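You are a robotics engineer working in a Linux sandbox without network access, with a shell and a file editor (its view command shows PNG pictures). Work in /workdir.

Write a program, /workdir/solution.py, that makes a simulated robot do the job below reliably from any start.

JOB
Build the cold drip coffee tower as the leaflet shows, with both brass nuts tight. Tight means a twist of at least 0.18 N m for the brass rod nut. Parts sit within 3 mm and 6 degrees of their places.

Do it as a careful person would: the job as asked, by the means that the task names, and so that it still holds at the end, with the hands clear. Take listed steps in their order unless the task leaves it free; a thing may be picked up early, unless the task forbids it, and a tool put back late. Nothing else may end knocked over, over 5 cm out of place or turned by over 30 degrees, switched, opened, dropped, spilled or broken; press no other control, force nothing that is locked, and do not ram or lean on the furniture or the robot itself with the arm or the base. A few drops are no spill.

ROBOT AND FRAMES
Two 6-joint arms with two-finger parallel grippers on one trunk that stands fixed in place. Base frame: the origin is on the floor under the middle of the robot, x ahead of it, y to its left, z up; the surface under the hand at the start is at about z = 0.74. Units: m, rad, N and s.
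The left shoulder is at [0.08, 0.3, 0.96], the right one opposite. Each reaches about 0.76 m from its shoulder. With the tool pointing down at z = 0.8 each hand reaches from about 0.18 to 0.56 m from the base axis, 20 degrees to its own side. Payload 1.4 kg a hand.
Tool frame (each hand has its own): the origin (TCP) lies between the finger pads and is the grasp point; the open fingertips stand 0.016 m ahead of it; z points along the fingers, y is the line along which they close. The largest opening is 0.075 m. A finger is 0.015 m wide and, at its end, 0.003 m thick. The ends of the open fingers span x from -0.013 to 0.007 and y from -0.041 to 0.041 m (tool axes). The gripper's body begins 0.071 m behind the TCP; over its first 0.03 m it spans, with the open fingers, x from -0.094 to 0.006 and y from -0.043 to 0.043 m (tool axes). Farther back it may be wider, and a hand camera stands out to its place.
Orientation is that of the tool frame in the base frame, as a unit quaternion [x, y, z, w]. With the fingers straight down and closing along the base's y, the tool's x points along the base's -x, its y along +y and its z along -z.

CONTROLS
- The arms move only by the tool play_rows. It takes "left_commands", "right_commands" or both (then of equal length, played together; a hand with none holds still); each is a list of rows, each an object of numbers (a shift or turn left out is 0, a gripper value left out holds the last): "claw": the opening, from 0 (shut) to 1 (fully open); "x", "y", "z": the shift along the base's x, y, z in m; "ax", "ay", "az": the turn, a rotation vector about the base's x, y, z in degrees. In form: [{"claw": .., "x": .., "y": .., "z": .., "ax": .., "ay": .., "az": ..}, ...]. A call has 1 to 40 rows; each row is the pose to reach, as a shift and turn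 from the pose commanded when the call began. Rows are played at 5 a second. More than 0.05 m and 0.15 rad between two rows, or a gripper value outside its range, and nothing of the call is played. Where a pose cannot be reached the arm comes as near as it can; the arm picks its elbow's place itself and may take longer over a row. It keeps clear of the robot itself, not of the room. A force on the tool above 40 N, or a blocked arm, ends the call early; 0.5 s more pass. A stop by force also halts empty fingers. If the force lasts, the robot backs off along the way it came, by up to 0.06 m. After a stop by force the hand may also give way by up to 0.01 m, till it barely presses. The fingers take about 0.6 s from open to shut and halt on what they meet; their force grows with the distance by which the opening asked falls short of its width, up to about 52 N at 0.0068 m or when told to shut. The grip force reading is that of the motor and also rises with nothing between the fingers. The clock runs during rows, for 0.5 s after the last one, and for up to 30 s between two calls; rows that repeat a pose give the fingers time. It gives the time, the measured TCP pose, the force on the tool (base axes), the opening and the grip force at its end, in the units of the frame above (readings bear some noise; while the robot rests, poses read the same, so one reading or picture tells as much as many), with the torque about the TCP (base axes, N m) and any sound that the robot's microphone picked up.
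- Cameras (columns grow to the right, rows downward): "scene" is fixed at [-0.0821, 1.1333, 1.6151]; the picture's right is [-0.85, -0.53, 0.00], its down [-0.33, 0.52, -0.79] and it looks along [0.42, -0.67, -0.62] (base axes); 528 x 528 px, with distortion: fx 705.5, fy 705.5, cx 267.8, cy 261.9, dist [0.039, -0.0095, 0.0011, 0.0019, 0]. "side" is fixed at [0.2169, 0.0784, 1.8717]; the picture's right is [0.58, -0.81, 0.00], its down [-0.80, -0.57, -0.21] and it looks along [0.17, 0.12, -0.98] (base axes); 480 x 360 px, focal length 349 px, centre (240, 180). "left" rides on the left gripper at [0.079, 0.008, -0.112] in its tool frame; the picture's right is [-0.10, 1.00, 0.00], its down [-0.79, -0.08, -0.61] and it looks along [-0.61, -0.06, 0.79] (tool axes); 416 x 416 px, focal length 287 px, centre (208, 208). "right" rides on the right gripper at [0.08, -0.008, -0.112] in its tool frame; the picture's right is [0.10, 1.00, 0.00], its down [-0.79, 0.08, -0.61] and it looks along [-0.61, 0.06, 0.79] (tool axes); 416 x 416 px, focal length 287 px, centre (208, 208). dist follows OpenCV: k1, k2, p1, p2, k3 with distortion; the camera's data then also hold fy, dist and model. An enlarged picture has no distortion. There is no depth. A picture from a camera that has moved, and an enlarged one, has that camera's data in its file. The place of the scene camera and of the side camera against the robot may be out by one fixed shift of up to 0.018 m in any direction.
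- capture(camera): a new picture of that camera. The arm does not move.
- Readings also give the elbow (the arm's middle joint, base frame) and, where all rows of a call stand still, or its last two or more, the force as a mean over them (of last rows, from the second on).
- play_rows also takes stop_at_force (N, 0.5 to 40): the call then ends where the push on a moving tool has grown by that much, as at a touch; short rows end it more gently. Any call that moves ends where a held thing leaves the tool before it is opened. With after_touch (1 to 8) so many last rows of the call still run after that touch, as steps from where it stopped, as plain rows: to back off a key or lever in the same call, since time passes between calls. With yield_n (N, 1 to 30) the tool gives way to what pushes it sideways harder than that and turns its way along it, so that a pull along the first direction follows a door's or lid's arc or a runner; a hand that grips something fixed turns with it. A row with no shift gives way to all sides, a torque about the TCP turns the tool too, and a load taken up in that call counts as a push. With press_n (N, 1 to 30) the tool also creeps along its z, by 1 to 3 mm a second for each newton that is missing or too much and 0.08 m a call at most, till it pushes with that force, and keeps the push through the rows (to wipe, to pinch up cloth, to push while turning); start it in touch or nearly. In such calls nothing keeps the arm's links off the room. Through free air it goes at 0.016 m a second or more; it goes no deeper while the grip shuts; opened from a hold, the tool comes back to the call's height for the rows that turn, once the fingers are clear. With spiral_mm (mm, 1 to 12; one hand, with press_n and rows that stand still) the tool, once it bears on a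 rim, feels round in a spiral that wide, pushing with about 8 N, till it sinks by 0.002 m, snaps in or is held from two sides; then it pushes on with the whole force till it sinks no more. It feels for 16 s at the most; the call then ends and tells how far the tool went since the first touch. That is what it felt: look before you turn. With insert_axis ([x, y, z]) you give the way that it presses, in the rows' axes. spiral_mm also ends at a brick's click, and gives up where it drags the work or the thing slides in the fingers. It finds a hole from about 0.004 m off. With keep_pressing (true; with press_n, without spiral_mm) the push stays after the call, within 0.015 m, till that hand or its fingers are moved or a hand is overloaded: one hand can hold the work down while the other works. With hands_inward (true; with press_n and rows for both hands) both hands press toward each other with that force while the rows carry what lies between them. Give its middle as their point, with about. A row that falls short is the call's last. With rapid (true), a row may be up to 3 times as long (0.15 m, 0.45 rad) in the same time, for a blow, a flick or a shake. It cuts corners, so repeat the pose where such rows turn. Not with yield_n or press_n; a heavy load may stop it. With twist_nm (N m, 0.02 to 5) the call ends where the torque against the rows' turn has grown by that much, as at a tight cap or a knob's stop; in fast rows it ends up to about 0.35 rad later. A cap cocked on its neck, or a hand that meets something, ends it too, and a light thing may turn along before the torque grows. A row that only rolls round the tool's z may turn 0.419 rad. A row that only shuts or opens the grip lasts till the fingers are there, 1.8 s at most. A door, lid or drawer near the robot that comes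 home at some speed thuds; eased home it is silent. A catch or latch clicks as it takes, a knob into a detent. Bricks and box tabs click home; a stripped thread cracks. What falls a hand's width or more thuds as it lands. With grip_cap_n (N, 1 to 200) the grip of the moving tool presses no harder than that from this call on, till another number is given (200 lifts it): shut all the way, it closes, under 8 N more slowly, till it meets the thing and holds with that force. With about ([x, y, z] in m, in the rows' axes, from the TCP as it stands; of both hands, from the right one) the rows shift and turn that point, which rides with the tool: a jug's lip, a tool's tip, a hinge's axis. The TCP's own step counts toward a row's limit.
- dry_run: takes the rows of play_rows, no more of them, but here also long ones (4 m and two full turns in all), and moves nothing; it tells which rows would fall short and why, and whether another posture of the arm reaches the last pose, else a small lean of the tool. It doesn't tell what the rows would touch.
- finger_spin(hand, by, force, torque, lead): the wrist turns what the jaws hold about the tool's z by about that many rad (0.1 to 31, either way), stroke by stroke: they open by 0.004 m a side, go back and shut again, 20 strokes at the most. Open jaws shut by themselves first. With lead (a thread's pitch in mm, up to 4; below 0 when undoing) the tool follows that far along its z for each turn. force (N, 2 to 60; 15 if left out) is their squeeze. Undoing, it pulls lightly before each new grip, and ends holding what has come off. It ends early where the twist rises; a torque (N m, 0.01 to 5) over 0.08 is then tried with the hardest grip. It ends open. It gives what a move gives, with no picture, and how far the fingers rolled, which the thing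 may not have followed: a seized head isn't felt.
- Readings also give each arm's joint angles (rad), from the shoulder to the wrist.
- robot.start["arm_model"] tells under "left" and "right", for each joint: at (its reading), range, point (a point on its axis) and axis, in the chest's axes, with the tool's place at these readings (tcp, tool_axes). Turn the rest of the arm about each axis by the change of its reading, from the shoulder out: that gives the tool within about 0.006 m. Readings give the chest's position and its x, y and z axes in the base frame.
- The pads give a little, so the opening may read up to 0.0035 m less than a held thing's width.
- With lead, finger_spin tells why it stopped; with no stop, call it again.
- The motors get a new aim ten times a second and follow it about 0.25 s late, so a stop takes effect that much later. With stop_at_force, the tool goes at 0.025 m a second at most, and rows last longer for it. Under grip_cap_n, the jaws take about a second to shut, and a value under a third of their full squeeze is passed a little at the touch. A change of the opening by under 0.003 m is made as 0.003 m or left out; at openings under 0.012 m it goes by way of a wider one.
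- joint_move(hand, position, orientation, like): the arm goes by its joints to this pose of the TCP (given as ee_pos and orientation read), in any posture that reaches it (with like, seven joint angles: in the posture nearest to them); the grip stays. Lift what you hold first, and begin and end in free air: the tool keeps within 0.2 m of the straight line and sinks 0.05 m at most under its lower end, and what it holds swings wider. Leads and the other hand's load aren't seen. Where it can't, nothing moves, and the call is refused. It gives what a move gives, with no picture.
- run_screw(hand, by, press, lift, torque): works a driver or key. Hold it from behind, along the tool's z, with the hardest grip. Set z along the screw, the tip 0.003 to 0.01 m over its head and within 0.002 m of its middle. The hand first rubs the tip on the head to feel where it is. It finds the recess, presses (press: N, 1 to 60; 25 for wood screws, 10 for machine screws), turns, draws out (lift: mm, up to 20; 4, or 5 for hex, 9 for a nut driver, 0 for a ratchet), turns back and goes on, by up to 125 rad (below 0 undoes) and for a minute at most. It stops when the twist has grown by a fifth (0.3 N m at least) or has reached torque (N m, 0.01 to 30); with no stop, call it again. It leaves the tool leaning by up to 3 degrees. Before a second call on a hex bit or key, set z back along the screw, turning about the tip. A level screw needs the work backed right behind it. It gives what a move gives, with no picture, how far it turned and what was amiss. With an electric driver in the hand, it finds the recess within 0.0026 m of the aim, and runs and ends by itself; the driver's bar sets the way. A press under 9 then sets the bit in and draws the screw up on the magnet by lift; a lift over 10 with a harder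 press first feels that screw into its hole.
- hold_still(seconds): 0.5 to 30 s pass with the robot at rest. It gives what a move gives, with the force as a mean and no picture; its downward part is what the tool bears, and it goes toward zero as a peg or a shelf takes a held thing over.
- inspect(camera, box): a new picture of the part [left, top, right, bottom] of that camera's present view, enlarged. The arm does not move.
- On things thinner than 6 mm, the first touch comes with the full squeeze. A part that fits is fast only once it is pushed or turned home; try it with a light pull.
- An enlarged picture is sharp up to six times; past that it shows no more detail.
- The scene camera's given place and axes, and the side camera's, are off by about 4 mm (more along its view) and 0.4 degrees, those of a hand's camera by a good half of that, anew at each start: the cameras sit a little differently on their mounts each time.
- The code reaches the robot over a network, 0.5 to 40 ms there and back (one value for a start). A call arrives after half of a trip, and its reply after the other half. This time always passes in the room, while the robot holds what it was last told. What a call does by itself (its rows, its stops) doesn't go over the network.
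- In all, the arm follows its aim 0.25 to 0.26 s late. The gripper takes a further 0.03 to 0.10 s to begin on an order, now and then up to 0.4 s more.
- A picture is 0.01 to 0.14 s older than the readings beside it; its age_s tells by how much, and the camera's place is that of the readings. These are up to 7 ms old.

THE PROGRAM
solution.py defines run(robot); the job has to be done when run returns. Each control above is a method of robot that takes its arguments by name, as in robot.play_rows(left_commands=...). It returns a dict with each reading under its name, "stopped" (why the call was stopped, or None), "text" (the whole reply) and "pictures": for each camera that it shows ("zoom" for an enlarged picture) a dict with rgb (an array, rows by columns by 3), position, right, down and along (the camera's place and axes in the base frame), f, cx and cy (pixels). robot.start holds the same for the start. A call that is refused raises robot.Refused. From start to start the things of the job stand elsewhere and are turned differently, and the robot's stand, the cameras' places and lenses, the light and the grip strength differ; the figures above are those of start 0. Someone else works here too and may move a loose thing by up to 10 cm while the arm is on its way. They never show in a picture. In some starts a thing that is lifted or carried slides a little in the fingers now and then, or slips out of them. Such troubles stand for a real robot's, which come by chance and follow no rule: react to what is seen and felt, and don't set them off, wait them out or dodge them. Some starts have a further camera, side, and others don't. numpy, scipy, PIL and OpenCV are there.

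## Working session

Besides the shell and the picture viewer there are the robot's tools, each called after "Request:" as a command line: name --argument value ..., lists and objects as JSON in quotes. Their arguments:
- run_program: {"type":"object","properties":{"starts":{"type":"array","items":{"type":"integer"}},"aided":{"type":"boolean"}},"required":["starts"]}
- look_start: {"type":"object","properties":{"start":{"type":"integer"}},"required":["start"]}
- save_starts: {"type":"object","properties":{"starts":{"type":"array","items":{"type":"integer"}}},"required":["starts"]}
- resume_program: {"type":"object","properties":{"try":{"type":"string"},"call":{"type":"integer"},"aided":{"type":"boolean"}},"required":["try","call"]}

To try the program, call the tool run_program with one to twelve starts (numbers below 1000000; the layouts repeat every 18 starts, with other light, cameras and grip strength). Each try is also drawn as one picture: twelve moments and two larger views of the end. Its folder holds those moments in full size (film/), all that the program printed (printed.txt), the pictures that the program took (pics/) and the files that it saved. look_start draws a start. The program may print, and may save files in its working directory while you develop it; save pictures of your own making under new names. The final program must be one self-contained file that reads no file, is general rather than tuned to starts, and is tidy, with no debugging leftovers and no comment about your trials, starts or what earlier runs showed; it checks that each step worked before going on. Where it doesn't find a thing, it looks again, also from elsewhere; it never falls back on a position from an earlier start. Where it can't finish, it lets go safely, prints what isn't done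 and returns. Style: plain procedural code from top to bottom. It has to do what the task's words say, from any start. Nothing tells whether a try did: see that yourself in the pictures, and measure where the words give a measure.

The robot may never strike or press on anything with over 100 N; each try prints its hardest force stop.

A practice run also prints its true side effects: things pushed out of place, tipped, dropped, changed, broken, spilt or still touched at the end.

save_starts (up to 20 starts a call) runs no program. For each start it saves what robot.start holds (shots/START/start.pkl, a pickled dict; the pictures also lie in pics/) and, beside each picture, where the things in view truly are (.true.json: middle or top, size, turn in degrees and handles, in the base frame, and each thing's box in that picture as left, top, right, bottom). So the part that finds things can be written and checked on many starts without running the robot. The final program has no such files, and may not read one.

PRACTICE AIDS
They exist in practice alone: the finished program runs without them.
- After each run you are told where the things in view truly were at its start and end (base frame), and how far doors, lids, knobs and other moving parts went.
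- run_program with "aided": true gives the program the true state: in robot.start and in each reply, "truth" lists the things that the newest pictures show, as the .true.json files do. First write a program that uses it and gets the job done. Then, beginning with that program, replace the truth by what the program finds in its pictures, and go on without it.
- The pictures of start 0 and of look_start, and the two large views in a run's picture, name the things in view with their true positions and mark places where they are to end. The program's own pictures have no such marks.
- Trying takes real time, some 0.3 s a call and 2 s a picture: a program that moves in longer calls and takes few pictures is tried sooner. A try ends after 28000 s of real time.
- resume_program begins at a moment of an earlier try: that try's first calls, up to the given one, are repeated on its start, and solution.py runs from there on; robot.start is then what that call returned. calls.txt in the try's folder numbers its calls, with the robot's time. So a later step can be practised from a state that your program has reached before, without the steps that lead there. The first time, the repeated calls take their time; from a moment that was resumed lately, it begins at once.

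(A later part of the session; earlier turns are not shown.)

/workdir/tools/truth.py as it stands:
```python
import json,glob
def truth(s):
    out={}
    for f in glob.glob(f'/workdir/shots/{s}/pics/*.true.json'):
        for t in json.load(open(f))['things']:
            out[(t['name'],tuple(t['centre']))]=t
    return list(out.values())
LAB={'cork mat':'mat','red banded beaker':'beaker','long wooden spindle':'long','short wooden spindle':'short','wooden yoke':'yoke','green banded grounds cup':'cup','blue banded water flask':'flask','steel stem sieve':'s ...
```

```bash
cd /workdir && cat src/45_body.py src/50_motion.py src/60_survey.py
```

```text
# ---------------------------------------------------------------- the room that an arm takes up

# A finger's cross-sections in mm: z, x from, x to, thickness.
FINGER = np.array([(-72, -95, 8, 24), (-60, -95, 8, 24), (-50, -58, 7, 24), (-10, -25, 6, 6.5), (3, -16, 6, 4.5),
                   (16, -3, 6, 2.4)])


def balls(a, b, radius):
    count = int(np.linalg.norm(np.subtract(b, a)) / max(1.3 * radius, 5)) + 2
    return np.c_[np.linspace(a, b, count), np.full(count, radius)] * MM


def finger_balls(side, levels):
    rows = []
    for z in levels:
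        low, high, radius = (np.interp(z, FINGER[:, 0], column) for column in FINGER.T[1:] * [[1], [1], [0.5]])
        rows.append(balls((low + radius, side * radius, z), (high - radius, side * radius, z), radius))
    return np.vstack(rows)


# Convex pieces: the frame that carries each, the side to which it opens, and its balls.
BODY = [(1, 0, balls((0, 0, -190), (0, 0, 0), 42)),
        (2, 0, balls((60, 0, -245), (0, 0, -215), 50)),
        (2, 0, balls((0, 0, -215), (0, 0, 0), 40)),
        (3, 0, np.vstack([balls((0, 0, -74), (-50, 0, -20), 42), balls((0, 0, 0), (-55, 0, 0), 40)])),
        (5, 0, balls((-44, 0, -170), (-44, 0, -115), 34)),
        (5, 0, balls((-20, 0, -126), (80, 0, -123), 10)),
        (5, 0, balls((85, -8, -122), (85, 8, -122), 16)),
        (5, 0, np.vstack([balls((-80, y, -85), (-9, y, -85), 15) for y in (-31, -11, 11, 31)]
                         + [balls((x, -41, -70), (x, 41, -70), 8) for x in (-87, -1)]))]
BODY += [(5, side, finger_balls(side, levels))
         for levels in ((-60, -50, -38, -28, -20, -14, -10), (-10, -5, 0, 4, 8, 12, 14.7)) for side in (1, -1)]
BODY_RADII = np.concatenate([piece[:, 3] for _, _, piece in BODY])


def body_at(hand, links, opening):
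    """The centres of the balls, piece by piece."""
    frames = frames_at(hand, links)
    return [apply_each(frames[..., frame, :, :], piece[:, :3] + [0, side * opening / 2, 0])
            for frame, side, piece in BODY]


def room_around(centres, radii, things):
    """For each set of balls, its least distance from the things, up to 4 cm."""
    least = np.full(centres.shape[:-2], 0.04)
    flat = centres.reshape(-1, 3)
    flat = flat[flat[:, 2] < TABLE + 0.4]
    for thing in things:
        if (np.abs(flat[:, :2] - thing["T"][:2, 3]).max(1) < SHAPES[thing["kind"]]["radius"] + 0.09).any():
            least = np.minimum(least, gap(thing, centres, radii).min(-1))
    return least


def clearance(hand, links, opening, things):
    """For each posture, how near the arm comes to the things, the trunk or the table.
    Fingertips are meant to go near the table, so their height counts tenfold."""
    centres = np.concatenate(body_at(hand, links, opening), -2)
    height = (centres[..., 2] - BODY_RADII - TABLE) * np.where(BODY_RADII < 6 * MM, 10, 1)
    return np.minimum(height.min(-1), room_around(centres, BODY_RADII, things + [TRUNK]))


def arms_apart(hand, links, other_links):
    large = BODY_RADII > 11.5 * MM
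    own, other = (np.concatenate(body_at(h, q, 0.075), -2)[..., large, :]
                  for h, q in ((hand, links), (OTHER[hand], other_links)))
    squares = (own ** 2).sum(-1)[..., None] + (other ** 2).sum(-1) - 2 * own @ other.T
    return (np.sqrt(np.abs(squares)) - BODY_RADII[large] - BODY_RADII[large, None]).min((-1, -2))


def travel_clearance(hand, links):
    """The clearance of an arm under way, with its load, also from the other arm."""
    arm = ARMS[hand]
    things = without(THINGS, arm["held"])
    tools = frames_at(hand, links)[..., 5, :, :]
    least = np.minimum(clearance(hand, links, arm["opening"], things), tools[..., 2, 3] - TABLE - 0.016)
    if arm["held"]:
        points = SHAPES[arm["held"]["kind"]]["points"]
        load = apply_each(tools @ arm["grip"], points[RANDOM.integers(len(points), size=100)])
        least = np.minimum(least, np.minimum(room_around(load, 0.0, things + [TRUNK]), load[..., 2].min(-1) - TABLE))
    return np.minimum(least, arms_apart(hand, links, links_now(OTHER[hand])))


def joint_path(corners, step):
    """Postures along straight legs in joint space, so near that nothing moves much over step between two."""
    lengths = np.r_[0, np.cumsum(np.linalg.norm(np.diff(corners, axis=0) * [0.6, 0.6, 0.4, 0.3, 0.25, 0.15], axis=1))]
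    at = np.linspace(0, lengths[-1], int(lengths[-1] / step) + 2)
    return np.column_stack([np.interp(at, lengths, column) for column in np.transpose(corners)])


def plan_path(hand, goal):
    """The corners of a short way to a posture that keeps clear of everything, or None."""
    ends = np.array([links_now(hand), goal])
    end_room, end_points = travel_clearance(hand, ends), frames_at(hand, ends)[:, 5, :3, 3]
    ways = [ends]
    for size in np.linspace(0.1, 1.3, 500):
        detour = RANDOM.uniform([-0.2, -1, -0.4, -0.7, -0.2, -0.2], [0.2, 0, 0.9, 0.5, 0.2, 0.2], (2, 6)) * size
        stops = ends + (ends[::-1] - ends) * RANDOM.uniform(0, 0.7, (2, 1)) ** 2 + detour
        if joint_room(hand, stops).min() > 0.03:
            ways.append(np.vstack([ends[0], stops, goal]))
    best, best_shortfall = None, 0.018
    for way in sorted(ways, key=lambda corners: len(joint_path(corners, 0.01))):
        path = joint_path(way, 0.012)
        away = np.linalg.norm(frames_at(hand, path)[:, 5, None, :3, 3] - end_points, axis=2)
        wanted = np.minimum(0.03, (end_room - 0.003 - 0.2 * np.abs(end_room) + 0.2 * away).min(1))
        room = travel_clearance(hand, path)
        if (room >= wanted).all():
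            return way
        if (wanted - room).max() < best_shortfall and (room > np.minimum(wanted, 0.4 * wanted)).all():
            best, best_shortfall = way, (wanted - room).max()
    return best


# ---------------------------------------------------------------- moving an arm

FULL_OPENING = 0.075


def take_readings(reply):
    for hand, arm in ARMS.items():
        motors = read_motors(reply, hand)
        arm["gears"] = motors - PLAY * np.clip((arm["aim"] - motors) / 0.012, -1, 1)
        arm["opening"], arm["reading"] = reply[hand + "_opening"], list(reply[hand + "_joint angles"])
        if arm["held"]:
            arm["held"]["T"] = tool_now(hand) @ arm["grip"]


def play(robot, hand, aims, opening=None, **options):
    """Plays the motors' aims as rows. Tells whether they all ran."""
    arm = ARMS[hand]
    steps = [arm["aim"]]
    for aim in aims:
        jump = twist_between(chain(steps[-1])[5], chain(aim)[5])
        count = int(max(np.linalg.norm(jump[:3]) / 0.046, np.linalg.norm(jump[3:]) / 0.14)) + 1
        steps += list(np.linspace(steps[-1], aim, count + 1)[1:])
    claw = {} if opening is None else {"claw": float(np.clip(opening / FULL_OPENING, 0, 1))}
    for first in range(0, len(steps) - 1, 40):
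        batch = steps[first:first + 41]
        tools = chain(batch)[:, 5]
        twists = [twist_between(tools[0], tool) / [1, 1, 1, DEG, DEG, DEG] for tool in tools[1:]]
        rows = [dict(zip(("x", "y", "z", "ax", "ay", "az"), twist.tolist()), **claw) for twist in twists]
        reply = robot.play_rows(**{hand + "_commands": rows}, **options)
        arm["aim"] = read_motors(reply, hand) if reply["stopped"] else batch[-1]
        take_readings(reply)
        if reply["stopped"]:
            return False
    return True


def follow(robot, hand, path, opening=None, free=True):
    """Takes the links along a path, each motor's aim leading its joint by that joint's drag.
    In free air, the lag that is left at the end tells the drag anew."""
    arm = ARMS[hand]
    anchor = links_now(hand)
    lead = np.clip(arm["aim"] - arm["gears"], 0.7 * arm["drag"][1], 0.7 * arm["drag"][0])
    zero = arm["gears"] - anchor + offsets(hand, anchor)
    way, aims = np.zeros(6), []
    for links in path:
        moves = np.abs(links - anchor) > 0.0008
        way = np.where(moves, np.sign(links - anchor), way)
        anchor = np.where(moves, links, anchor)
        lead = np.select([way > 0, way < 0], arm["drag"], lead)
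        aims.append(zero + anchor - offsets(hand, anchor) + lead)
    done = play(robot, hand, aims + aims[-1:], opening)
    if done and free:
        lag = np.clip((arm["aim"] - arm["gears"]) / DRAG, 0.1, 2.5) * DRAG
        arm["drag"] = np.where([way > 0, way < 0], lag, arm["drag"])
    return done


def eased(length):
    """Marks from 0 to length, at most 1 apart and closer at both ends."""
    count = int(length) + 4
    speeds = np.minimum(1, np.minimum(np.arange(1, count + 1) / 2.5, np.arange(count, 0, -1) ** 1.5 / 8))
    return np.cumsum(speeds) / speeds.sum() * length


def travel(robot, hand, goal, opening=None):
    """Goes to a posture by a way that keeps clear of everything. Tells whether it got there."""
    corners = plan_path(hand, goal)
    if corners is None:
        return False
    path = joint_path(corners, 0.008)
    tools = frames_at(hand, path)[:, 5]
    steps = np.array([twist_between(a, b) for a, b in zip(tools, tools[1:])])
    rows = np.r_[0, np.cumsum((np.linalg.norm(steps.reshape(-1, 2, 3), axis=2) / [0.04, 0.125]).max(1))]
    ARMS[hand]["drag"] = DRAG.copy()
    return follow(robot, hand, np.column_stack([np.interp(eased(rows[-1]), rows, q) for q in path.T]), opening)


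def glide(robot, hand, target, step=0.015, free=True):
    """Takes the tool along a straight line to a pose."""
    start = tool_now(hand)
    twist = twist_between(start, target)
    count = int(max(np.linalg.norm(twist[:3]) / step, np.linalg.norm(twist[3:]) / 0.08)) + 1
    tools = np.array([twisted(start, twist * (k + 1) / count) for k in range(count)])
    return follow(robot, hand, solve_joints(hand, tools), free=free)


def settle(robot, hand, target, point=(0, 0, 0.01), tolerance=0.5 * MM):
    """Brings the tool to a pose; the last millimetres across, for a point on the tool, by the wrist alone."""
    for _ in range(5):
        miss = twist_between(tool_now(hand), target)
        if abs(miss[2]) < 1.5 * MM and np.linalg.norm(miss * [1, 1, 0, 0.2, 0.2, 0.1]) < 3.5 * MM:
            break
        if not glide(robot, hand, target):
            return False
    weights = np.array([1, 1, 0.15, 0.02, 0.02, 0.06])
    for _ in range(8):
        links = links_now(hand)
        frames = frames_at(hand, links)
        miss = twist_between(frames[5] @ pose(np.eye(3), point), target @ pose(np.eye(3), point)) * weights
        J = jacobian(frames, apply(frames[5], point))[:, 3:] * weights[:, None]
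        step = np.linalg.solve(J.T @ J + 0.0005 * np.eye(3), J.T @ miss)
        if np.linalg.norm(J @ step) < tolerance:
            break
        step[np.linalg.norm(J * step, axis=0) < 0.4 * tolerance] = 0
        if not follow(robot, hand, [links + np.r_[0, 0, 0, step]]):
            return False
    return True


def set_opening(robot, hand, opening, force=200):
    return play(robot, hand, [ARMS[hand]["aim"]] * 2, opening, grip_cap_n=force)


def park_posture(hand):
    return solve_joints(hand, tool_pose([0.12, 0.58 * SIDE[hand], 1.03], 78 * DEG * SIDE[hand], 15 * DEG))


def anchor_aim(robot, hand):
    """Rows count from the commanded pose; a joint move on the spot makes that pose known."""
    arm = ARMS[hand]
    tool = arm["given_mount"] @ chain(arm["aim"])[5]
    take_readings(robot.joint_move(hand=hand, position=tool[:3, 3].tolist(), like=arm["reading"],
                                   orientation=Rotation.from_matrix(tool[:3, :3]).as_quat().tolist()))


def park(robot, hand):
    goal = park_posture(hand)
    return np.abs(links_now(hand) - goal).max() < 0.2 or travel(robot, hand, goal)


# ---------------------------------------------------------------- finding the things

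FIXED_CAMERAS = {}
HAND_LENSES = {}
SEARCH_ORDER = ("leaflet", "base", "yoke", "yoke", "long", "long", "short", "short", "lid", "mat", "spreader",
                "valve", "flask", "beaker", "cup", "nut", "nut", "sieve")
SEARCH_YAWS = {"leaflet": range(-48, 49, 4), "base": range(0, 180, 8), "yoke": range(0, 180, 10)}
TABLE_MIDDLE, TABLE_REACH = np.array([0.55, 0.0, TABLE]), 0.85
# Places of the left hand (x, y, z, heading, tilt) from which its camera sweeps its half of the table.
OVERLOOKS = ((0.24, 0.55, 1.04, 35, 5), (0.44, 0.56, 1.04, 5, 15), (0.52, 0.48, 1.05, -50, 28),
             (0.27, 0.36, 1.04, -5, 0), (0.48, 0.30, 1.04, -50, 18), (0.36, 0.28, 1.04, -85, 10),
             (0.28, 0.12, 1.04, 0, 5), (0.46, 0.08, 1.07, -25, 28), (0.42, 0.18, 1.04, 50, 15))


def lens_now(camera):
    if camera in FIXED_CAMERAS:
        return FIXED_CAMERAS[camera]
    return dict(HAND_LENSES[camera], T=tool_now(camera) @ ARMS[camera]["camera"])


def hide_arms(view):
    for hand in HANDS:
        for centres, (_, _, piece) in zip(body_at(hand, links_now(hand), ARMS[hand]["opening"]), BODY):
            cover(view, centres, piece[:, 3] * 1.15 + (1 if hand == view["camera"] else 2) * MM)
    return view


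def take_view(robot, camera, centre=None, radius=0.0):
    """A new view of a camera, or an enlarged one of a ball round centre."""
    lens = lens_now(camera)
    share = 1.0
    if centre is not None:
        share = 2 * radius * lens["f"] / np.linalg.norm(centre - lens["T"][:3, 3]) / lens["size"].min()
    if share > 0.8 and camera in HANDS:
        picture = robot.capture(camera=camera)["pictures"][camera]
    else:
        half = lens["size"] * np.clip(share, 1 / 6, 0.8) / 2
        middle = np.clip(project(lens, centre), half, lens["size"] - half)
        box = np.r_[middle - half, middle + half].round().astype(int).tolist()
        picture = robot.inspect(camera=camera, box=box)["pictures"]["zoom"]
    view = dict(make_view(picture, camera), T=lens["T"].copy())
    if camera in HANDS:
        view["gears"] = ARMS[camera]["gears"]
    return hide_arms(view)


def take_mosaic(robot, camera):
    """A fixed camera's whole view, three times as sharp."""
    w, h = (FIXED_CAMERAS[camera]["size"] // 3).tolist()
    tiles = [robot.inspect(camera=camera, box=[w * i, h * j, w * (i + 1), h * (j + 1)])["pictures"]["zoom"]
             for j in range(3) for i in range(3)]
    view = make_view(join_tiles(tiles, robot.start["pictures"][camera], 3), camera)
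    return hide_arms(dict(view, T=FIXED_CAMERAS[camera]["T"].copy()))


def likely_places(view, kind, centre, reach):
    """Patch by patch of the table, where a view looks most like a thing of this kind, and how much."""
    form = SHAPES[kind]
    step = max(2.5 * MM, form["radius"] / 22)
    shifts, patch = grid(17 * step, step), grid(15 * step + min(form["radius"], 0.03), step)
    shifts = shifts[np.abs(shifts).max(1) < 12.5 * step]
    found = []
    for spot in centre + grid(reach + 8 * step, 24 * step):
        pixels = project(view, spot + form["pieces"][0].mean(0) + patch)[None]
        clear = sample(view["clear"], pixels)
        own, table = ((sample(view["maps"][m], pixels) * clear > 0.4).sum() for m in (form["material"][0], TABLETOP))
        if own > 5 and table > 0.15 * len(patch):
            for yaw in SEARCH_YAWS.get(kind, [0]):
                thing = {"kind": kind, "T": upright(*spot, yaw * DEG)}
                scores = contrast(view, outline(view, thing), shifts, step)
                found.append((scores.max(), shifted(thing["T"], shifts[scores.argmax()])))
    return found


def least_support(thing):
    return 0.6 if SHAPES[thing["kind"]]["material"][0] in (WOOD, CORK) else 0.36


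def hunt(views, kind, centre=TABLE_MIDDLE, reach=TABLE_REACH):
    """Seeks a thing that stands on the table, in what the known things leave of the views."""
    views = [dict(view, clear=view["clear"].copy()) for view in views]
    for view in views:
        for thing in surroundings():
            for piece in SHAPES[thing["kind"]]["pieces"]:
                cover(view, apply(thing["T"], piece[::3]), 0.8 * MM)
    places = [place for view in views for place in likely_places(view, kind, centre, reach)]
    best, best_share, tried = None, 0.0, []
    for score, T in sorted(places, key=lambda place: -place[0])[:60]:
        thing = {"kind": kind, "T": T, "loose": kind not in ("leaflet", "base")}
        if score < 0.1 or len(tried) > 4 or any(np.linalg.norm(T[:3, 3] - p) < 0.02 for p in tried) \
                or room_around(apply(T, SHAPES[kind]["points"]), 0.0, THINGS) < -4 * MM:
            continue
        tried.append(T[:3, 3])
        size = max(1.0, SHAPES[kind]["radius"] / 0.07)
        fit(views, [thing], [on_table(thing, 10 * size)], np.array([4, 3, 2, 1.5]) * size)
        share, visible = support(views, thing, within=1.2 * size)
        if share * min(1, visible / 0.7) > max(best_share, least_support(thing)):
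            best, best_share = thing, share * min(1, visible / 0.7)
    return best


def on_table(thing, shift):
    return loosen(thing, (shift, shift, 0), (0, 0, shift * (thing["kind"] in SEARCH_YAWS)))


def missing_kinds():
    kinds = list(SEARCH_ORDER)
    for thing in THINGS:
        kinds.remove(thing["kind"])
    return kinds


def hunt_missing(views):
    for kind in missing_kinds():
        thing = hunt(views, kind)
        if thing:
            THINGS.append(thing)


def landmarks():
    return [thing for thing in THINGS if thing["kind"] != "leaflet"]


def surroundings():
    return THINGS + [TRUNK]


def register(view):
    """Turns and shifts one view onto the known things. Tells whether it then suits them."""
    aim_view(view, landmarks(), *((10, (-6, -3, 0, 3, 6)) if view["camera"] in HANDS else (4, (0,))))
    fit([view], landmarks(), [loosen(view, 15, 2)], (10, 8, 6, 4, 3), surroundings())
    supports = [support([view], thing, surroundings(), 2.5) for thing in landmarks()]
    return sum(share > 0.6 and visible > 0.5 for share, visible in supports) >= 4


def adjust_all(views, reaches):
    """Fits the things' places, the fixed cameras and both arms' calibrations to all views at once."""
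    loose = [on_table(thing, 40) for thing in landmarks()]
    for view in views:
        if view["camera"] in HANDS:
            hand = view["camera"]
            camera, basis = camera_basis(hand, view["gears"])
            loose.append(dict(loosen(view, 0.6, 0.12, (hand, ARMS[hand]["calibration"], basis)), home=camera))
        else:
            loose.append(loosen(view, 20, 1))
    changes = fit(views, landmarks(), loose, reaches, surroundings())
    for hand, change in changes.items():
        calibrate(hand, ARMS[hand]["calibration"] + change)


def vantage(hand, target, azimuth, elevation):
    """A free posture in which the hand's camera looks at the target, as nearly as may be from these angles."""
    angles = RANDOM.uniform([-2.4, 0.3], [2.4, 1.3], (800, 2))
    sight = np.array([-np.sin(20 * DEG), 0, np.cos(20 * DEG)])
    tools = np.array([tool_pose(target, a, 70 * DEG - e)
                      @ pose(np.eye(3), -ARMS[hand]["camera"][:3, 3] - sight * RANDOM.uniform(0.22, 0.36))
                      for a, e in angles])
    links = solve_joints(hand, tools)
    good = joint_room(hand, links) > 0.1
    for thing in without(surroundings(), *landmarks()):
        good &= ~crossed(thing, target, (tools @ ARMS[hand]["camera"])[:, :3, 3], np.full(len(tools), -1))
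    good[good] = travel_clearance(hand, links[good]) > 0.035
    if not good.any():
        return None
    return links[good][np.linalg.norm(wrap(angles[good] - [azimuth, elevation]), axis=1).argmin()]


def look_at(robot, hand, target, azimuth, elevation):
    goal = vantage(hand, target, azimuth, elevation)
    return goal is not None and travel(robot, hand, goal, None if ARMS[hand]["held"] else FULL_OPENING)


def bearing(hand, point):
    return np.arctan2(*(point - ARMS[hand]["mount"][:3, 3])[1::-1])


def sweep(robot, hand):
    """Views of the hand's half of the table; they also show where its fingertips are."""
    shots = []
    for x, y, z, heading, tilt in OVERLOOKS:
        tool = tool_pose([x, y * SIDE[hand], z], heading * DEG * SIDE[hand], tilt * DEG)
        if travel(robot, hand, solve_joints(hand, tool), FULL_OPENING):
            shots.append((robot.capture(camera=hand)["pictures"][hand], ARMS[hand]["gears"]))
    park(robot, hand)
    TABLE_TINT[hand] = table_tint(np.hstack([picture["rgb"] for picture, _ in shots]))
    arm, tips = ARMS[hand], {"kind": "fingertips", "T": np.eye(4)}
    views = [dict(make_view(picture, hand), gears=gears, T=arm["given_camera"]) for picture, gears in shots]
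    fit(views, [tips], [loosen(tips, 3)], (6, 6, 4, 3, 2, 1.5))
    arm["given_camera"] = inverse(tips["T"]) @ arm["given_camera"]
    calibrate(hand, arm["calibration"])
    return [dict(hide_arms(dict(view, T=lens_now(hand)["T"])), T=camera_basis(hand, view["gears"])[0]) for view in views]


def take_stock(views):
    """Drops the things that the views don't bear out, and seeks the missing ones."""
    for thing in landmarks():
        if support(views, thing, surroundings(), 1.2)[0] < least_support(thing):
            THINGS[:] = without(THINGS, thing)
    hunt_missing(views)


def survey(robot):
    """Finds all things and calibrates the arms and cameras on them. Tells whether nothing is missing."""
    for camera, picture in robot.start["pictures"].items():
        if camera in HANDS:
            HAND_LENSES[camera] = lens_of(picture)
            set_up_arm(robot.start, camera)
        else:
            FIXED_CAMERAS[camera], TABLE_TINT[camera] = lens_of(picture), table_tint(picture["rgb"])
    for hand in HANDS:
        anchor_aim(robot, hand)
        park(robot, hand)
    views = [take_mosaic(robot, camera) for camera in sorted(FIXED_CAMERAS)] + sweep(robot, "left") + sweep(robot, "right")
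    for first in views[:len(FIXED_CAMERAS)]:
        THINGS.clear()
        hunt_missing([first])
        if len(THINGS) > len(SEARCH_ORDER) / 2:
            break
    placed = [view for view in views if view is first or register(view)]
    adjust_all(placed, (4, 3, 2))
    for view in without(views, *placed):
        if view["camera"] in HANDS:
            view["T"] = camera_basis(view["camera"], view["gears"])[0]
        elif not register(view):
            views = without(views, view)
    adjust_all(views, (3, 2))
    take_stock(views)
    for attempt in range(3):
        for hand in HANDS:
            outermost = max(landmarks(), key=lambda thing: thing["T"][:2, 3] @ [1, SIDE[hand]])
            targets = [middle_of(thing) for thing in [outermost] + [t for t in THINGS if t["kind"] == "base"] * 2]
            if attempt:
                targets = [np.array([x, y * SIDE[hand], TABLE]) for x in (0.35, 0.65) for y in (0.1, 0.35, 0.6)]
            for target, aside in zip(targets, (0.0, -0.8, 0.8) * 2):
                if look_at(robot, hand, target, bearing(hand, target) + aside * (-1) ** attempt, 0.4 + 0.3 * attempt):
                    views.append(take_view(robot, hand))
                    fit(views[-1:], landmarks(), [loosen(views[-1], 3, 0.5)], (8, 5, 3), surroundings())
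            park(robot, hand)
        adjust_all(views, (2, 1.5, 1.5))
        take_stock(views)
        if not missing_kinds():
            break
    known = {view["camera"]: dict(FIXED_CAMERAS[view["camera"]], T=view["T"]) for view in views if "gears" not in view}
    FIXED_CAMERAS.clear()
    FIXED_CAMERAS.update(known)
    for leaflet in without(THINGS, *landmarks()):
        fit(views, [leaflet], [on_table(leaflet, 40)], (40, 25, 12, 6), surroundings())
    return not missing_kinds()
```

```bash
cd /workdir && cat src/65_watch.py src/70_grasp.py src/80_steps.py src/90_run.py; cat tools/build.sh
```

```text
# ---------------------------------------------------------------- keeping track of the parts

def can_see(camera, thing):
    lens = lens_now(camera)
    view = hide_arms(dict(lens, camera=camera, clear=np.ones(lens["size"][::-1], np.uint8)))
    points = outline(view, thing, surroundings())[0]
    return len(points) > 0 and sample(view["clear"], project(view, points)[None]).sum() > 15


def watch(robot, thing, centre, radius):
    """Views of a ball round centre, from every camera that has some of the thing in sight."""
    return [take_view(robot, camera, centre, radius) for camera in (*HANDS, *FIXED_CAMERAS) if can_see(camera, thing)]


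def refit(views, thing, freedom, reaches=(6, 4, 2.5, 1.5, 1.5)):
    """Fits a thing anew while the other things steady the views. Tells how well the views bear it out."""
    loose = [loosen(view, *((1.5, 0.2) if view["camera"] in HANDS else (0.5, 0))) for view in views]
    fit(views, landmarks(), loose + [freedom], reaches, surroundings())
    return support(views, thing, surroundings(), 1.2)[0]


def in_the_air(thing, shift=3, lean=3):
    return loosen(thing, shift, (lean, lean, lean * (thing["kind"] in SEARCH_YAWS)))


def arm_error(views, hand, point):
    """By how much the hand truly stands off its reckoned place, near a point."""
    for view in views:
        if view["camera"] == hand:
            return apply(view["T"] @ inverse(lens_now(hand)["T"]), point) - point
    return np.zeros(3)


def find_again(views, part, reach):
    """Seeks a part on the table round its last place."""
    THINGS[:] = without(THINGS, part)
    found = hunt(views, part["kind"], np.r_[part["T"][:2, 3], TABLE], reach)
    part.update(found or {})
    THINGS.append(part)
    return found is not None


def notice_moves(views, centre):
    """Follows loose parts near centre that someone has moved."""
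    for part in [t for t in THINGS if t["loose"] and np.linalg.norm(t["T"][:3, 3] - centre) < 0.25]:
        share, visible = support(views, part, surroundings(), 3)
        if visible > 0.5 and share < least_support(part):
            find_again(views, part, 0.12)


def search_for(robot, part):
    """Looks for a lost part with all cameras, and then from other places."""
    centre = np.r_[part["T"][:2, 3], TABLE]
    views = [take_view(robot, camera, centre, 0.2) for camera in (*HANDS, *FIXED_CAMERAS)]
    if find_again(views, part, 0.15):
        return True
    for hand in HANDS:
        park(robot, hand)
    views = [take_mosaic(robot, camera) for camera in FIXED_CAMERAS]
    for hand in sorted(HANDS, key=lambda h: -SIDE[h] * centre[1]):
        if find_again(views, part, 2 * TABLE_REACH):
            return True
        for aside in (-0.9, 0.0, 0.9):
            if look_at(robot, hand, centre, bearing(hand, centre) + aside, 1.0):
                views.append(take_view(robot, hand))
        park(robot, hand)
    return find_again(views, part, 2 * TABLE_REACH)


# ---------------------------------------------------------------- choosing grasps

# For each kind: how high over its foot the fingertips end and how wide it is there (mm), and the squeeze (N).
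GRIPS = {"mat": (2.5, 58, 20), "beaker": (35, 56, 25), "long": (76, 26, 30), "short": (50, 26, 30),
         "yoke": (2, 68, 35), "cup": (30, 54, 25), "sieve": (32, 12, 25), "spreader": (5, 56, 25),
         "nut": (3, 26, 25), "flask": (50, 56, 25), "valve": (88, 12, 30), "lid": (5.5, 58, 25)}
PAD = np.array([1, 0, 11]) * MM
TILTS = np.arange(-20, 86, 7) * DEG
HEADINGS = np.arange(0, 360, 6) * DEG


def grasps(kind):
    """Tool poses in a part's own frame, by tilt and heading."""
    heights = (GRIPS[kind][0] + 5 * (np.cos(TILTS) + np.abs(np.sin(TILTS)))) * MM
    return np.array([[tool_pose(UP * height, heading, tilt) @ pose(np.eye(3), -PAD) for heading in HEADINGS]
                     for height, tilt in zip(heights, TILTS)])


def wide_opening(kind):
    return min(FULL_OPENING, (GRIPS[kind][1] + 20) * MM)


def narrow_opening(kind):
    return min(FULL_OPENING, (GRIPS[kind][1] + 10) * MM)


def strain(hand, tools, lift, opening, things):
    """How awkward it is to bring the tool to each pose from lift above it; infinite where it can't be done."""
    links = solve_joints(hand, np.array([shifted(tools, UP * z) for z in np.r_[0, np.linspace(0.012, lift, 3)]]))
    room = joint_room(hand, links).min(0)
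    free = np.where(room > 0.03, 0.04, 0.0)
    for level in links:
        free[free > MM] = np.minimum(free[free > MM], clearance(hand, level[free > MM], opening, things))
    cost = 0.1 / room.clip(0.03) + 4 * MM / free.clip(MM) + links[0, ..., 4] ** 2 + 0.15 * links[0, ..., 5] ** 2
    return np.where(free > MM, cost, np.inf)


def strain_at(hand, part, T, lift, opening):
    things = without(THINGS, part) + [dict(part, T=T)]
    return strain(hand, T @ grasps(part["kind"]), lift, opening, things) + 0.5 * (TILTS[:, None] - 0.3) ** 2


def best_grasp(kind, taking, leaving):
    """The cost and index of the best grasp for both ends of a move. Only the yoke's heading carries over."""
    if kind == "yoke":
        total = taking + np.minimum(leaving, np.roll(leaving, len(HEADINGS) // 2, 1))
    else:
        total = taking + leaving.min(1, keepdims=True)
    return total.min(), np.unravel_index(total.argmin(), total.shape)


def hover_height(kind):
    return max(0.04, SHAPES[kind]["height"] - GRIPS[kind][0] * MM + 0.02)


def free_spots(part):
    """Poses on the table, in front of the base and beside it, where the part would stand well clear of all else."""
    base = the("base")["T"][:3, 3]
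    spots = [upright(x, y, TABLE, RANDOM.uniform(0, np.pi)) for x in base[0] + np.arange(-0.19, 0.13, 0.035)
             for y in base[1] + np.arange(-0.45, 0.46, 0.035)]
    points = SHAPES[part["kind"]]["points"][::7]
    room = room_around(apply_each(np.array(spots), points), 0.0, without(surroundings(), part))
    edge = base[0] - 0.22 + SHAPES[part["kind"]]["radius"]
    return [T for T, free in zip(spots, room) if free > 0.03 and T[0, 3] > edge]


def plan_move(part, place):
    """The hand and grasp with which to take a part, and where to bring it: to its place if one grasp
    serves both ends, else to a spot on the table where it can be taken anew. None if there is no way."""
    kind = part["kind"]
    taking = {hand: strain_at(hand, part, part["T"], hover_height(kind), wide_opening(kind)) for hand in HANDS}
    for drop in place["drops"]:
        leaving = {hand: strain_at(hand, part, shifted(place["T"], UP * drop), place["over"] + 0.02 - drop,
                                   narrow_opening(kind)) for hand in HANDS}
        cost, index, hand = min(best_grasp(kind, taking[hand], leaving[hand]) + (hand,) for hand in HANDS)
        if cost < 6:
            return hand, grasps(kind)[index], place
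        takers, leavers = ([hand for hand in HANDS if costs[hand].min() < 6] for costs in (taking, leaving))
        if not (takers and leavers):
            continue
        shoulders = np.array([ARMS[min(HANDS, key=lambda h: costs[h].min())]["mount"][:2, 3] for costs in (taking, leaving)])
        spots = sorted(free_spots(part), key=lambda T: np.abs(np.linalg.norm(T[:2, 3] - shoulders, axis=1) - 0.46).max()
                       + RANDOM.uniform(0, 0.1))
        plans = []
        for T in spots[:20]:
            between = {hand: strain_at(hand, part, T, hover_height(kind), wide_opening(kind)) for hand in {*takers, *leavers}}
            cost, index, hand = min(best_grasp(kind, taking[hand], between[hand]) + (hand,) for hand in takers)
            onward = min(best_grasp(kind, between[h], leaving[h])[0] for h in leavers)
            if np.isfinite(cost) and onward < 5.5:
                plans.append((cost + 2 * onward, hand, grasps(kind)[index], table_place(T)))
            if len(plans) == 4:
                break
        if plans:
            return min(plans, key=lambda plan: plan[0])[1:]
    return None


def table_place(T):
    return {"T": T, "gate": 0.0, "over": 0.015, "drops": [0.0], "final": False}


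# ---------------------------------------------------------------- taking and placing

def holding(hand):
    part = ARMS[hand]["held"]
    return part is not None and ARMS[hand]["opening"] > 0.35 * GRIPS[part["kind"]][1] * MM


def pick(robot, hand, part, grasp):
    """Takes a part up. Tells whether the hand then holds it."""
    arm, kind, expected = ARMS[hand], part["kind"], part["T"]
    hover = hover_height(kind)
    if not travel(robot, hand, solve_joints(hand, shifted(expected @ grasp, UP * hover)), wide_opening(kind)):
        return False
    views = watch(robot, part, middle_of(part), 0.16)
    notice_moves(views, expected[:3, 3])
    for height in (SHAPES[kind]["height"] - (GRIPS[kind][0] - 5) * MM, 0.0):
        if refit(views, part, on_table(part, 5)) < least_support(part):
            part["lost"] = True
        if part.get("lost") or np.linalg.norm(twist_between(expected, part["T"]) * [1, 1, 1, 0, 0, 0.1]) > 0.01:
            glide(robot, hand, shifted(expected @ grasp, UP * hover))
            return False
        error = arm_error(views, hand, middle_of(part))
        settle(robot, hand, shifted(part["T"] @ grasp, UP * height - error), PAD, 0.8 * MM)
        if height:
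            views = [take_view(robot, hand)]
    set_opening(robot, hand, 0, GRIPS[kind][2])
    arm["held"], arm["grip"] = part, inverse(tool_now(hand)) @ shifted(part["T"], -error)
    arm["grip"][1, 3] = 0
    glide(robot, hand, shifted(tool_now(hand), UP * hover), 0.01, free=False)
    return holding(hand)


def sight_load(robot, hand, centre):
    """Measures how the held part lies against the things round it. Tells whether it was seen."""
    arm = ARMS[hand]
    part = arm["held"]
    views = watch(robot, part, centre, 0.11)
    share = refit(views, part, in_the_air(part))
    if share > least_support(part):
        arm["grip"] = inverse(tool_now(hand)) @ part["T"]
    part["T"] = tool_now(hand) @ arm["grip"]
    return share > least_support(part)


def plan_placing(hand, place):
    """The easiest of the held part's like poses at its place, and how far over that it is let go."""
    part = ARMS[hand]["held"]
    yaws = (0, np.pi) if part["kind"] == "yoke" else HEADINGS
    goals = np.array([place["T"] @ upright(0, 0, 0, yaw) for yaw in yaws])
    for drop in place["drops"]:
        costs = strain(hand, shifted(goals, UP * drop) @ inverse(ARMS[hand]["grip"]), place["over"] + 0.015 - drop,
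                       narrow_opening(part["kind"]), without(THINGS, part))
        if np.isfinite(costs.min()):
            return goals[costs.argmin()], drop
    return None, 0.0


def hold_at(robot, hand, goal, height, tolerance):
    grip = ARMS[hand]["grip"]
    return settle(robot, hand, shifted(goal, UP * height) @ inverse(grip), grip[:3, 3], tolerance) and holding(hand)


def line_up(robot, hand, place):
    """Brings the held part just over the mouth of its fit. Returns its goal and drop, or None."""
    part = ARMS[hand]["held"]
    goal, drop = plan_placing(hand, place)
    if goal is None:
        return None
    above = shifted(goal, UP * (place["over"] + 0.02)) @ inverse(ARMS[hand]["grip"])
    if not (travel(robot, hand, solve_joints(hand, above)) and holding(hand)):
        return None
    mouth = goal[:3, 3] + UP * place["over"]
    for look in range(5):
        if not sight_load(robot, hand, mouth):
            return None
        miss = twist_between(part["T"], goal)
        if look and np.linalg.norm(miss * [1, 1, 0, 0.02, 0.02, 0.06 * (part["kind"] == "yoke")]) < 1.5 * MM:
            break
        if not hold_at(robot, hand, goal, place["over"] + 5 * MM, 0.5 * MM):
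            return None
    return (goal, drop) if hold_at(robot, hand, goal, place["gate"] + 5 * MM, 0.5 * MM) else None


def lower(robot, hand, goal, height):
    """Lowers the held part to a height over its goal, stirring it gently where it catches."""
    part, grip = ARMS[hand]["held"], inverse(ARMS[hand]["grip"])
    for push in (2, 5, 8, 10, 12):
        tool = shifted(goal, UP * (height - push * MM)) @ grip
        if push < 8:
            glide(robot, hand, tool, 0.004 if part["T"][2, 3] - goal[2, 3] - height < 0.02 else 0.008, free=False)
        else:
            stirs = [shifted(tool, 0.4 * push * MM * np.array([np.cos(a), np.sin(a), 0])) for a in np.arange(9) * np.pi / 4]
            follow(robot, hand, solve_joints(hand, np.array(stirs + [tool])), free=False)
        if not holding(hand):
            return False
        if part["T"][2, 3] - goal[2, 3] < height + 1.5 * MM:
            return True
    return False


def let_go(robot, hand, lift):
    """Opens the hand and draws it up and away."""
    arm = ARMS[hand]
    kind, arm["held"] = arm["held"]["kind"], None
    play(robot, hand, [arm["gears"]])
    set_opening(robot, hand, narrow_opening(kind))
    glide(robot, hand, shifted(tool_now(hand), UP * lift), 0.012)


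def put(robot, hand, place):
    """Sets the held part into a place and lets go. Tells whether it got that far."""
    part = ARMS[hand]["held"]
    for _ in range(3):
        lined_up = line_up(robot, hand, place)
        if not lined_up:
            return False
        goal, drop = lined_up
        heights = [*np.arange(place["gate"] - 0.008, drop + 0.008, -0.035), drop]
        if part["kind"] == "nut" and place["final"]:
            part["tight"] = screw_on(robot, hand, goal)
            break
        if all(lower(robot, hand, goal, height) for height in heights):
            break
        if not holding(hand):
            return False
        glide(robot, hand, shifted(goal, UP * (place["over"] + 0.015)) @ inverse(ARMS[hand]["grip"]), 0.01, free=False)
    else:
        return False
    let_go(robot, hand, max(0.03, min(place["over"] - drop, TABLE + ROD_TOP + 0.03 - tool_now(hand)[2, 3])))
    return True


def seated(robot, part, place):
    """Looks at a part that has been let go. Tells whether it sits in its place."""
    views = watch(robot, part, middle_of(part), 0.11)
    if refit(views, part, in_the_air(part)) < least_support(part):
        part["lost"] = True
        return False
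    return np.linalg.norm(middle_of(part) - middle_of(dict(part, T=place["T"]))) < 3 * MM and lean_of(part["T"]) < 5 * DEG


def screw_on(robot, hand, goal):
    raise SystemExit


# ---------------------------------------------------------------- the job

# The leaflet's steps: the kind of part, its place along the base, and three heights of its foot (mm):
# when seated, where it has to find its way into its fit, and where it clears what is already there.
STEPS = (("mat", 0, 18, 22, 22), ("beaker", 0, 27, 27, 27), ("long", 1, 18, 200, 200), ("long", -1, 18, 200, 200),
         ("yoke", 0, 106, 200, 200), ("cup", 0, 101, 116, 116), ("sieve", 0, 104, 120, 157),
         ("spreader", 0, 152, 157, 157), ("short", 1, 116, 200, 200), ("short", -1, 116, 200, 200),
         ("yoke", 0, 178, 200, 200), ("nut", 1, 188, 200, 200), ("nut", -1, 188, 200, 200),
         ("flask", 0, 173, 188, 204), ("valve", 0, 176, 192, 259), ("lid", 0, 254, 280, 280))


def the(kind):
    return next(thing for thing in THINGS if thing["kind"] == kind)


def do_step(robot, kind, side, seat, gate, over):
    """Brings one part to its place on the tower. Tells whether it is seen to sit there."""
    place = {"T": the("base")["T"] @ upright(side * ROD_X, 0, seat * MM), "final": True,
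             "gate": (gate - seat) * MM, "over": (over - seat) * MM,
             "drops": [drop * MM for drop in (0, 3, 8, 16, 30) if drop <= gate - seat]}
    part = min((thing for thing in THINGS if thing["kind"] == kind and thing["loose"]),
               key=lambda thing: -side * apply(inverse(place["T"]), thing["T"][:3, 3])[0])
    for _ in range(8):
        if part.pop("lost", False) and not search_for(robot, part):
            return False
        plan = plan_move(part, place)
        if plan is None:
            return False
        hand, grasp, target = plan
        park(robot, OTHER[hand])
        if pick(robot, hand, part, grasp) and put(robot, hand, target):
            if seated(robot, part, target) and target is place:
                part["loose"] = False
                return True
            if target is place:
                part["loose"] = False
                return True
        elif ARMS[hand]["held"]:
            return False
    return False


def run(robot):
    if not survey(robot):
        print("Nothing built. Not found:", ", ".join(missing_kinds()))
        return
    for number, step in enumerate(STEPS):
        if not do_step(robot, *step):
            print("Not done:", ", ".join(kind for kind, *_ in STEPS[number:]))
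            break
    for hand in HANDS:
        park(robot, hand)
#!/bin/bash
# build.sh final | build.sh dev [stop step] [state.pkl] [extra hook file]
cd /workdir; cat src/*.py > solution.py
if [ "$1" != final ]; then
  cat dev/hooks.py >> solution.py
  echo "STOP = ${2:-99}" >> solution.py
  python3 -c "import sys,base64;f='$3';print('import base64\nRESUME =', 'base64.b64decode(%r)'%base64.b64encode(open(f,'rb').read()) if f not in ('','-') else None)" >> solution.py
  [ -n "$4" ] && cat $4 >> solution.py
fi
python3 -c "import solution" && wc -l solution.py
```

```bash
cd /workdir && cat dev/hooks.py; cat tools/dbg.py; ls runs; ls runs/008_start0
```

```text
# ================================================================ DEV HOOKS
import pickle, time, os, traceback, copy
np.set_printoptions(precision=1, suppress=True, linewidth=200)
DEV = dict(calls=0, t=0.0, n=0, truth=[], log=[], moves=[], step=-1, t0=time.time(), last=None)
def log(*a):
    DEV['log'].append('%4d %5.0f ' % (DEV['calls'], DEV['t']) + ' '.join(str(x) for x in a))
class Spy:
    def __init__(s, r): s.r = r; s.start = r.start; s.Refused = r.Refused
    def __getattr__(s, name):
        def call(**kw):
            rep = getattr(s.r, name)(**kw); DEV['calls'] += 1; DEV['t'] = rep.get('t', DEV['t']); DEV['truth'] = rep.get('truth') or DEV['truth']
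            if 'left_ee_pos' in rep: DEV['last'] = rep
            if rep.get('stopped'): log('STOPPED', rep['stopped'])
            for k in rep:
                if 'sound' in k or 'hear' in k: log('SOUND', rep[k])
            for line in rep.get('text', '').splitlines():
                if any(w in line.lower() for w in ('sound', 'hear', 'thud', 'crack', 'short', 'click')) and 'spindle' not in line: log('TEXT', line[:200])
            return rep
        return call
def hook(name):
    def deco(f):
        g = globals()[name]
        globals()[name] = lambda *a, **k: f(g, *a, **k)
    return deco
def overlay(views, tag, size=520):
    ims = []
    for view in views:
        k = size / view['rgb'].shape[0]
        I = cv2.resize(np.clip(view['rgb'], 0, 255).astype(np.uint8), None, fx=k, fy=k)
        for t in THINGS:
            if in_sight(view, t):
                for p in project(view, outline(view, t, surroundings())[0]):
                    if abs(p).max() < 5000: cv2.circle(I, tuple((((p + .5) * k - .5) * 16).round().astype(int)), 8, (255, 0, 255), -1, cv2.LINE_AA, 4)
        c = cv2.resize(view['clear'], I.shape[1::-1], interpolation=0); I[cv2.morphologyEx(c, cv2.MORPH_GRADIENT, np.ones((2, 2))) > 0] = (255, 255, 0)
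        ims.append(I)
    if ims: cv2.imwrite('o%04d_%s.jpg' % (DEV['calls'], tag), np.hstack(ims)[:, :, ::-1])
def rel(T):
    L = inverse(the('base')['T']) @ T
    return '%s lean %s yaw %.1f' % (L[:3, 3] / MM, L[:2, 2] / DEG, yaw_of(L) / DEG)
def slim(v): return {k: x for k, x in v.items() if k not in ('rgb', 'maps')} | dict(T=v['T'].copy(), clear=np.packbits(v['clear']))
@hook('make_view')
def _(g, picture, camera):
    return dict(g(picture, camera), jpg=cv2.imencode('.jpg', np.clip(picture['rgb'], 0, 255).astype(np.uint8), [1, 95, cv2.IMWRITE_JPEG_SAMPLING_FACTOR, cv2.IMWRITE_JPEG_SAMPLING_FACTOR_444])[1])
def dump(tag, views, thing=None):
    pickle.dump(dict(views=[slim(v) for v in views], things=THINGS, thing=thing, tint=TABLE_TINT, arms=ARMS, truth=DEV['truth']), open('v%04d_%s.pkl' % (DEV['calls'], tag), 'wb'))
@hook('watch')
def _(g, robot, thing, *a, **k):
    views = g(robot, thing, *a, **k); dump(thing['kind'], views, thing); return views
@hook('refit')
def _(g, views, thing, *a, **k):
    T0 = thing['T'].copy(); V0 = [v['T'].copy() for v in views]; r = g(views, thing, *a, **k); p = middle_of(thing)
    log(' refit', thing['kind'], '%.2f' % r, rel(thing['T']), 'moved', twist_between(T0, thing['T']) / [MM, MM, MM, DEG, DEG, DEG],
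        *['%s %.2f/%.1f %s' % (v['camera'][:2], *support([v], thing, surroundings(), 1.2), (apply(v['T'] @ inverse(T), p) - p) / MM) for v, T in zip(views, V0)])
    overlay(views, thing['kind']); return r
@hook('settle')
def _(g, robot, hand, target, point=(0, 0, .01), *a, **k):
    n = DEV['calls']; r = g(robot, hand, target, point, *a, **k); P = pose(np.eye(3), point)
    log(' settle', DEV['calls'] - n, twist_between(target @ P, tool_now(hand) @ P) / [MM, MM, MM, DEG, DEG, DEG]); return r
@hook('follow')
def _(g, robot, hand, path, opening=None, free=True):
    q0 = links_now(hand); d0 = ARMS[hand]['drag'].copy(); l0 = ARMS[hand]['aim'] - ARMS[hand]['gears']; r = g(robot, hand, path, opening, free)
    DEV['moves'].append(dict(call=DEV['calls'], hand=hand, q0=q0, path=np.array(path), q1=links_now(hand), drag=d0, lag0=l0, lag=ARMS[hand]['aim'] - ARMS[hand]['gears'], free=free)); return r
@hook('lower')
def _(g, robot, hand, goal, height):
    n = DEV['calls']; part = ARMS[hand]['held']; r = g(robot, hand, goal, height)
    log(' lower to %.0f' % (height / MM), r, DEV['calls'] - n, twist_between(goal, part['T']) / [MM, MM, MM, DEG, DEG, DEG], 'F', DEV['last'][hand + '_force']); return r
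@hook('set_opening')
def _(g, robot, hand, *a):
    r = g(robot, hand, *a); log(' opening', a, ARMS[hand]['opening'], DEV['last'][hand + '_grasp_force']); return r
@hook('plan_move')
def _(g, part, place):
    t = time.time(); r = g(part, place)
    log('plan', part['kind'], part['T'][:3, 3] / MM, r and (r[0], 'tilt %.0f' % (180 - lean_of(part['T'] @ r[1]) / DEG), r[2]['final']), '%.1fs' % (time.time() - t)); return r
for _name in ('pick', 'put', 'seated', 'search_for', 'find_again', 'travel', 'line_up', 'register', 'plan_placing'):
    @hook(_name)
    def _(g, *a, _name=_name, **k):
        r = g(*a, **k)
        if _name == 'plan_placing':
            if r[0] is None or r[1]: log(_name, r[0] is not None, r[1])
        elif not r or _name not in ('travel', 'line_up', 'register'): log(_name, bool(r))
        return r
@hook('take_stock')
def _(g, views):
    log('stock before', missing_kinds(), *['%s %.2f' % (t['kind'][:4], support(views, t, surroundings(), 1.2)[0]) for t in THINGS], 'real %.0f' % (time.time() - DEV['t0']))
    g(views); log('stock after', missing_kinds()); DEV['views'] = views
def checkpoint():
    pickle.dump((ARMS, THINGS, TABLE_TINT, FIXED_CAMERAS, HAND_LENSES, DEV['step'], DEV['calls']), open('state%02d.pkl' % (DEV['step'] + 1), 'wb'))
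    open('log.txt', 'w').write('\n'.join(DEV['log']) + '\n')
@hook('survey')
def _(g, robot):
    if RESUME:
        a, t, c, f, h, DEV['skip'], DEV['calls'] = pickle.loads(RESUME)
        ARMS.update(a); THINGS[:] = t; TABLE_TINT.update(c); FIXED_CAMERAS.update(f); HAND_LENSES.update(h); return True
    r = g(robot); dump('survey', DEV.pop('views'))
    for hand in HANDS: log('cal', hand, ARMS[hand]['calibration'] * SPREAD * 1e3)
    log('base', *[(t['T'][:2, 3] / MM, round(yaw_of(t['T']) / DEG, 1)) for t in THINGS if not t['loose']], list(FIXED_CAMERAS))
    checkpoint(); return r
@hook('do_step')
def _(g, robot, *a):
    DEV['step'] += 1
    if DEV['step'] <= DEV.get('skip', -1): return True
    if DEV['step'] >= STOP: raise SystemExit
    log('==== STEP', DEV['step'], a, 'real %.0f' % (time.time() - DEV['t0'])); r = g(robot, *a); checkpoint(); return r
@hook('run')
def _(g, robot):
    try: g(Spy(robot))
    except SystemExit: pass
    except Exception: log(traceback.format_exc()); print(traceback.format_exc()[-600:])
    log('end real %.0f' % (time.time() - DEV['t0'])); print('step', DEV['step'], DEV['log'][-1])
    open('log.txt', 'w').write('\n'.join(DEV['log']) + '\n'); pickle.dump(DEV['moves'], open('moves.pkl', 'wb'))
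import sys,glob,pickle,time,json
sys.path.insert(0,'/workdir/tools')
for _f in sorted(glob.glob('/workdir/src/*.py')): exec(compile(open(_f).read(),_f,'exec'))
from truth import LAB
np.set_printoptions(precision=2,suppress=True,linewidth=220)
def draw(view,things,k=2,crop=None):
    I=cv2.resize(np.clip(view['rgb'],0,255).astype(np.uint8),None,fx=k,fy=k,interpolation=cv2.INTER_CUBIC)
    for t in things:
        e=outline(view,t,things)
        for p in project(view,e[0]):
            if abs(p).max()<5000: cv2.circle(I,tuple((((p+.5)*k-.5)*16).round().astype(int)),10,(255,0,255),-1,cv2.LINE_AA,4)
    c=cv2.resize(view['clear'],None,fx=k,fy=k,interpolation=0); I[cv2.morphologyEx(c,cv2.MORPH_GRADIENT,np.ones((2,2)))>0]=(255,255,0)
    return I
COL=np.array([(140,60,0),(255,170,80),(255,255,0),(0,0,255),(255,0,0),(0,255,0),(160,160,160),(0,0,0),(0,255,255)],np.float32)
def labels(view):
    S=np.stack([view['maps'][m]*w for m,w in zip(range(9),[.95,.9,1,1,.93,1,.9,0,.6])]); return (COL[S.argmax(0)]*S.max(0)[...,None]).astype(np.uint8)
def save(ims,cols,f='/tmp/m.png',size=None):
    if size: ims=[cv2.resize(i,(size,size*i.shape[0]//i.shape[1]),interpolation=cv2.INTER_AREA) for i in ims]
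    h=max(i.shape[0] for i in ims); w=max(i.shape[1] for i in ims)
    M=np.zeros((h*((len(ims)+cols-1)//cols),w*cols,3),np.uint8)
    for k,i in enumerate(ims): M[k//cols*h:k//cols*h+i.shape[0],k%cols*w:k%cols*w+i.shape[1]]=i
    cv2.imwrite(f,M[:,:,::-1])
def from_truth(T): return [dict(kind=LAB[t['name']],T=upright(*t['centre'][:2],TABLE,t['yaw']*DEG)) for t in T]
def plot(series,w=300,h=240,title='',line=False):
    I=np.full((h,w,3),255,np.uint8); X=np.concatenate([np.asarray(s[0],float) for s in series]);Y=np.concatenate([np.asarray(s[1],float) for s in series])
    x0,x1,y0,y1=X.min(),X.max()+1e-9,Y.min(),Y.max()+1e-9
    f=lambda x,y:(int(8+(x-x0)/(x1-x0)*(w-16)),int(h-8-(y-y0)/(y1-y0)*(h-30)))
    cv2.line(I,f(x0,0),f(x1,0),(200,200,200));cv2.line(I,f(0,y0),f(0,y1),(200,200,200)); cv2.rectangle(I,(0,0),(w-1,h-1),(0,0,0))
    for s,c in zip(series,[(255,0,0),(0,150,0),(0,0,255),(0,0,0),(200,0,200),(0,170,170)]*9):
        P=[f(x,y) for x,y in zip(*s)]
        for p in P: cv2.circle(I,p,2,c,-1)
        if line: cv2.polylines(I,[np.array(P,np.int32)],False,c)
    cv2.putText(I,'%s x%.3g..%.3g y%.3g..%.3g'%(title,x0,x1,y0,y1),(3,12),0,.38,(0,0,0)); return I
002_start0
003_start7
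004_start7
005_start12
005_start7
006_start13
006_start3
006_start7
007_start13
008_start0
008_start4
calls.txt
film
film.png
log.txt
moves.pkl
pics
printed.txt
solution.py
```

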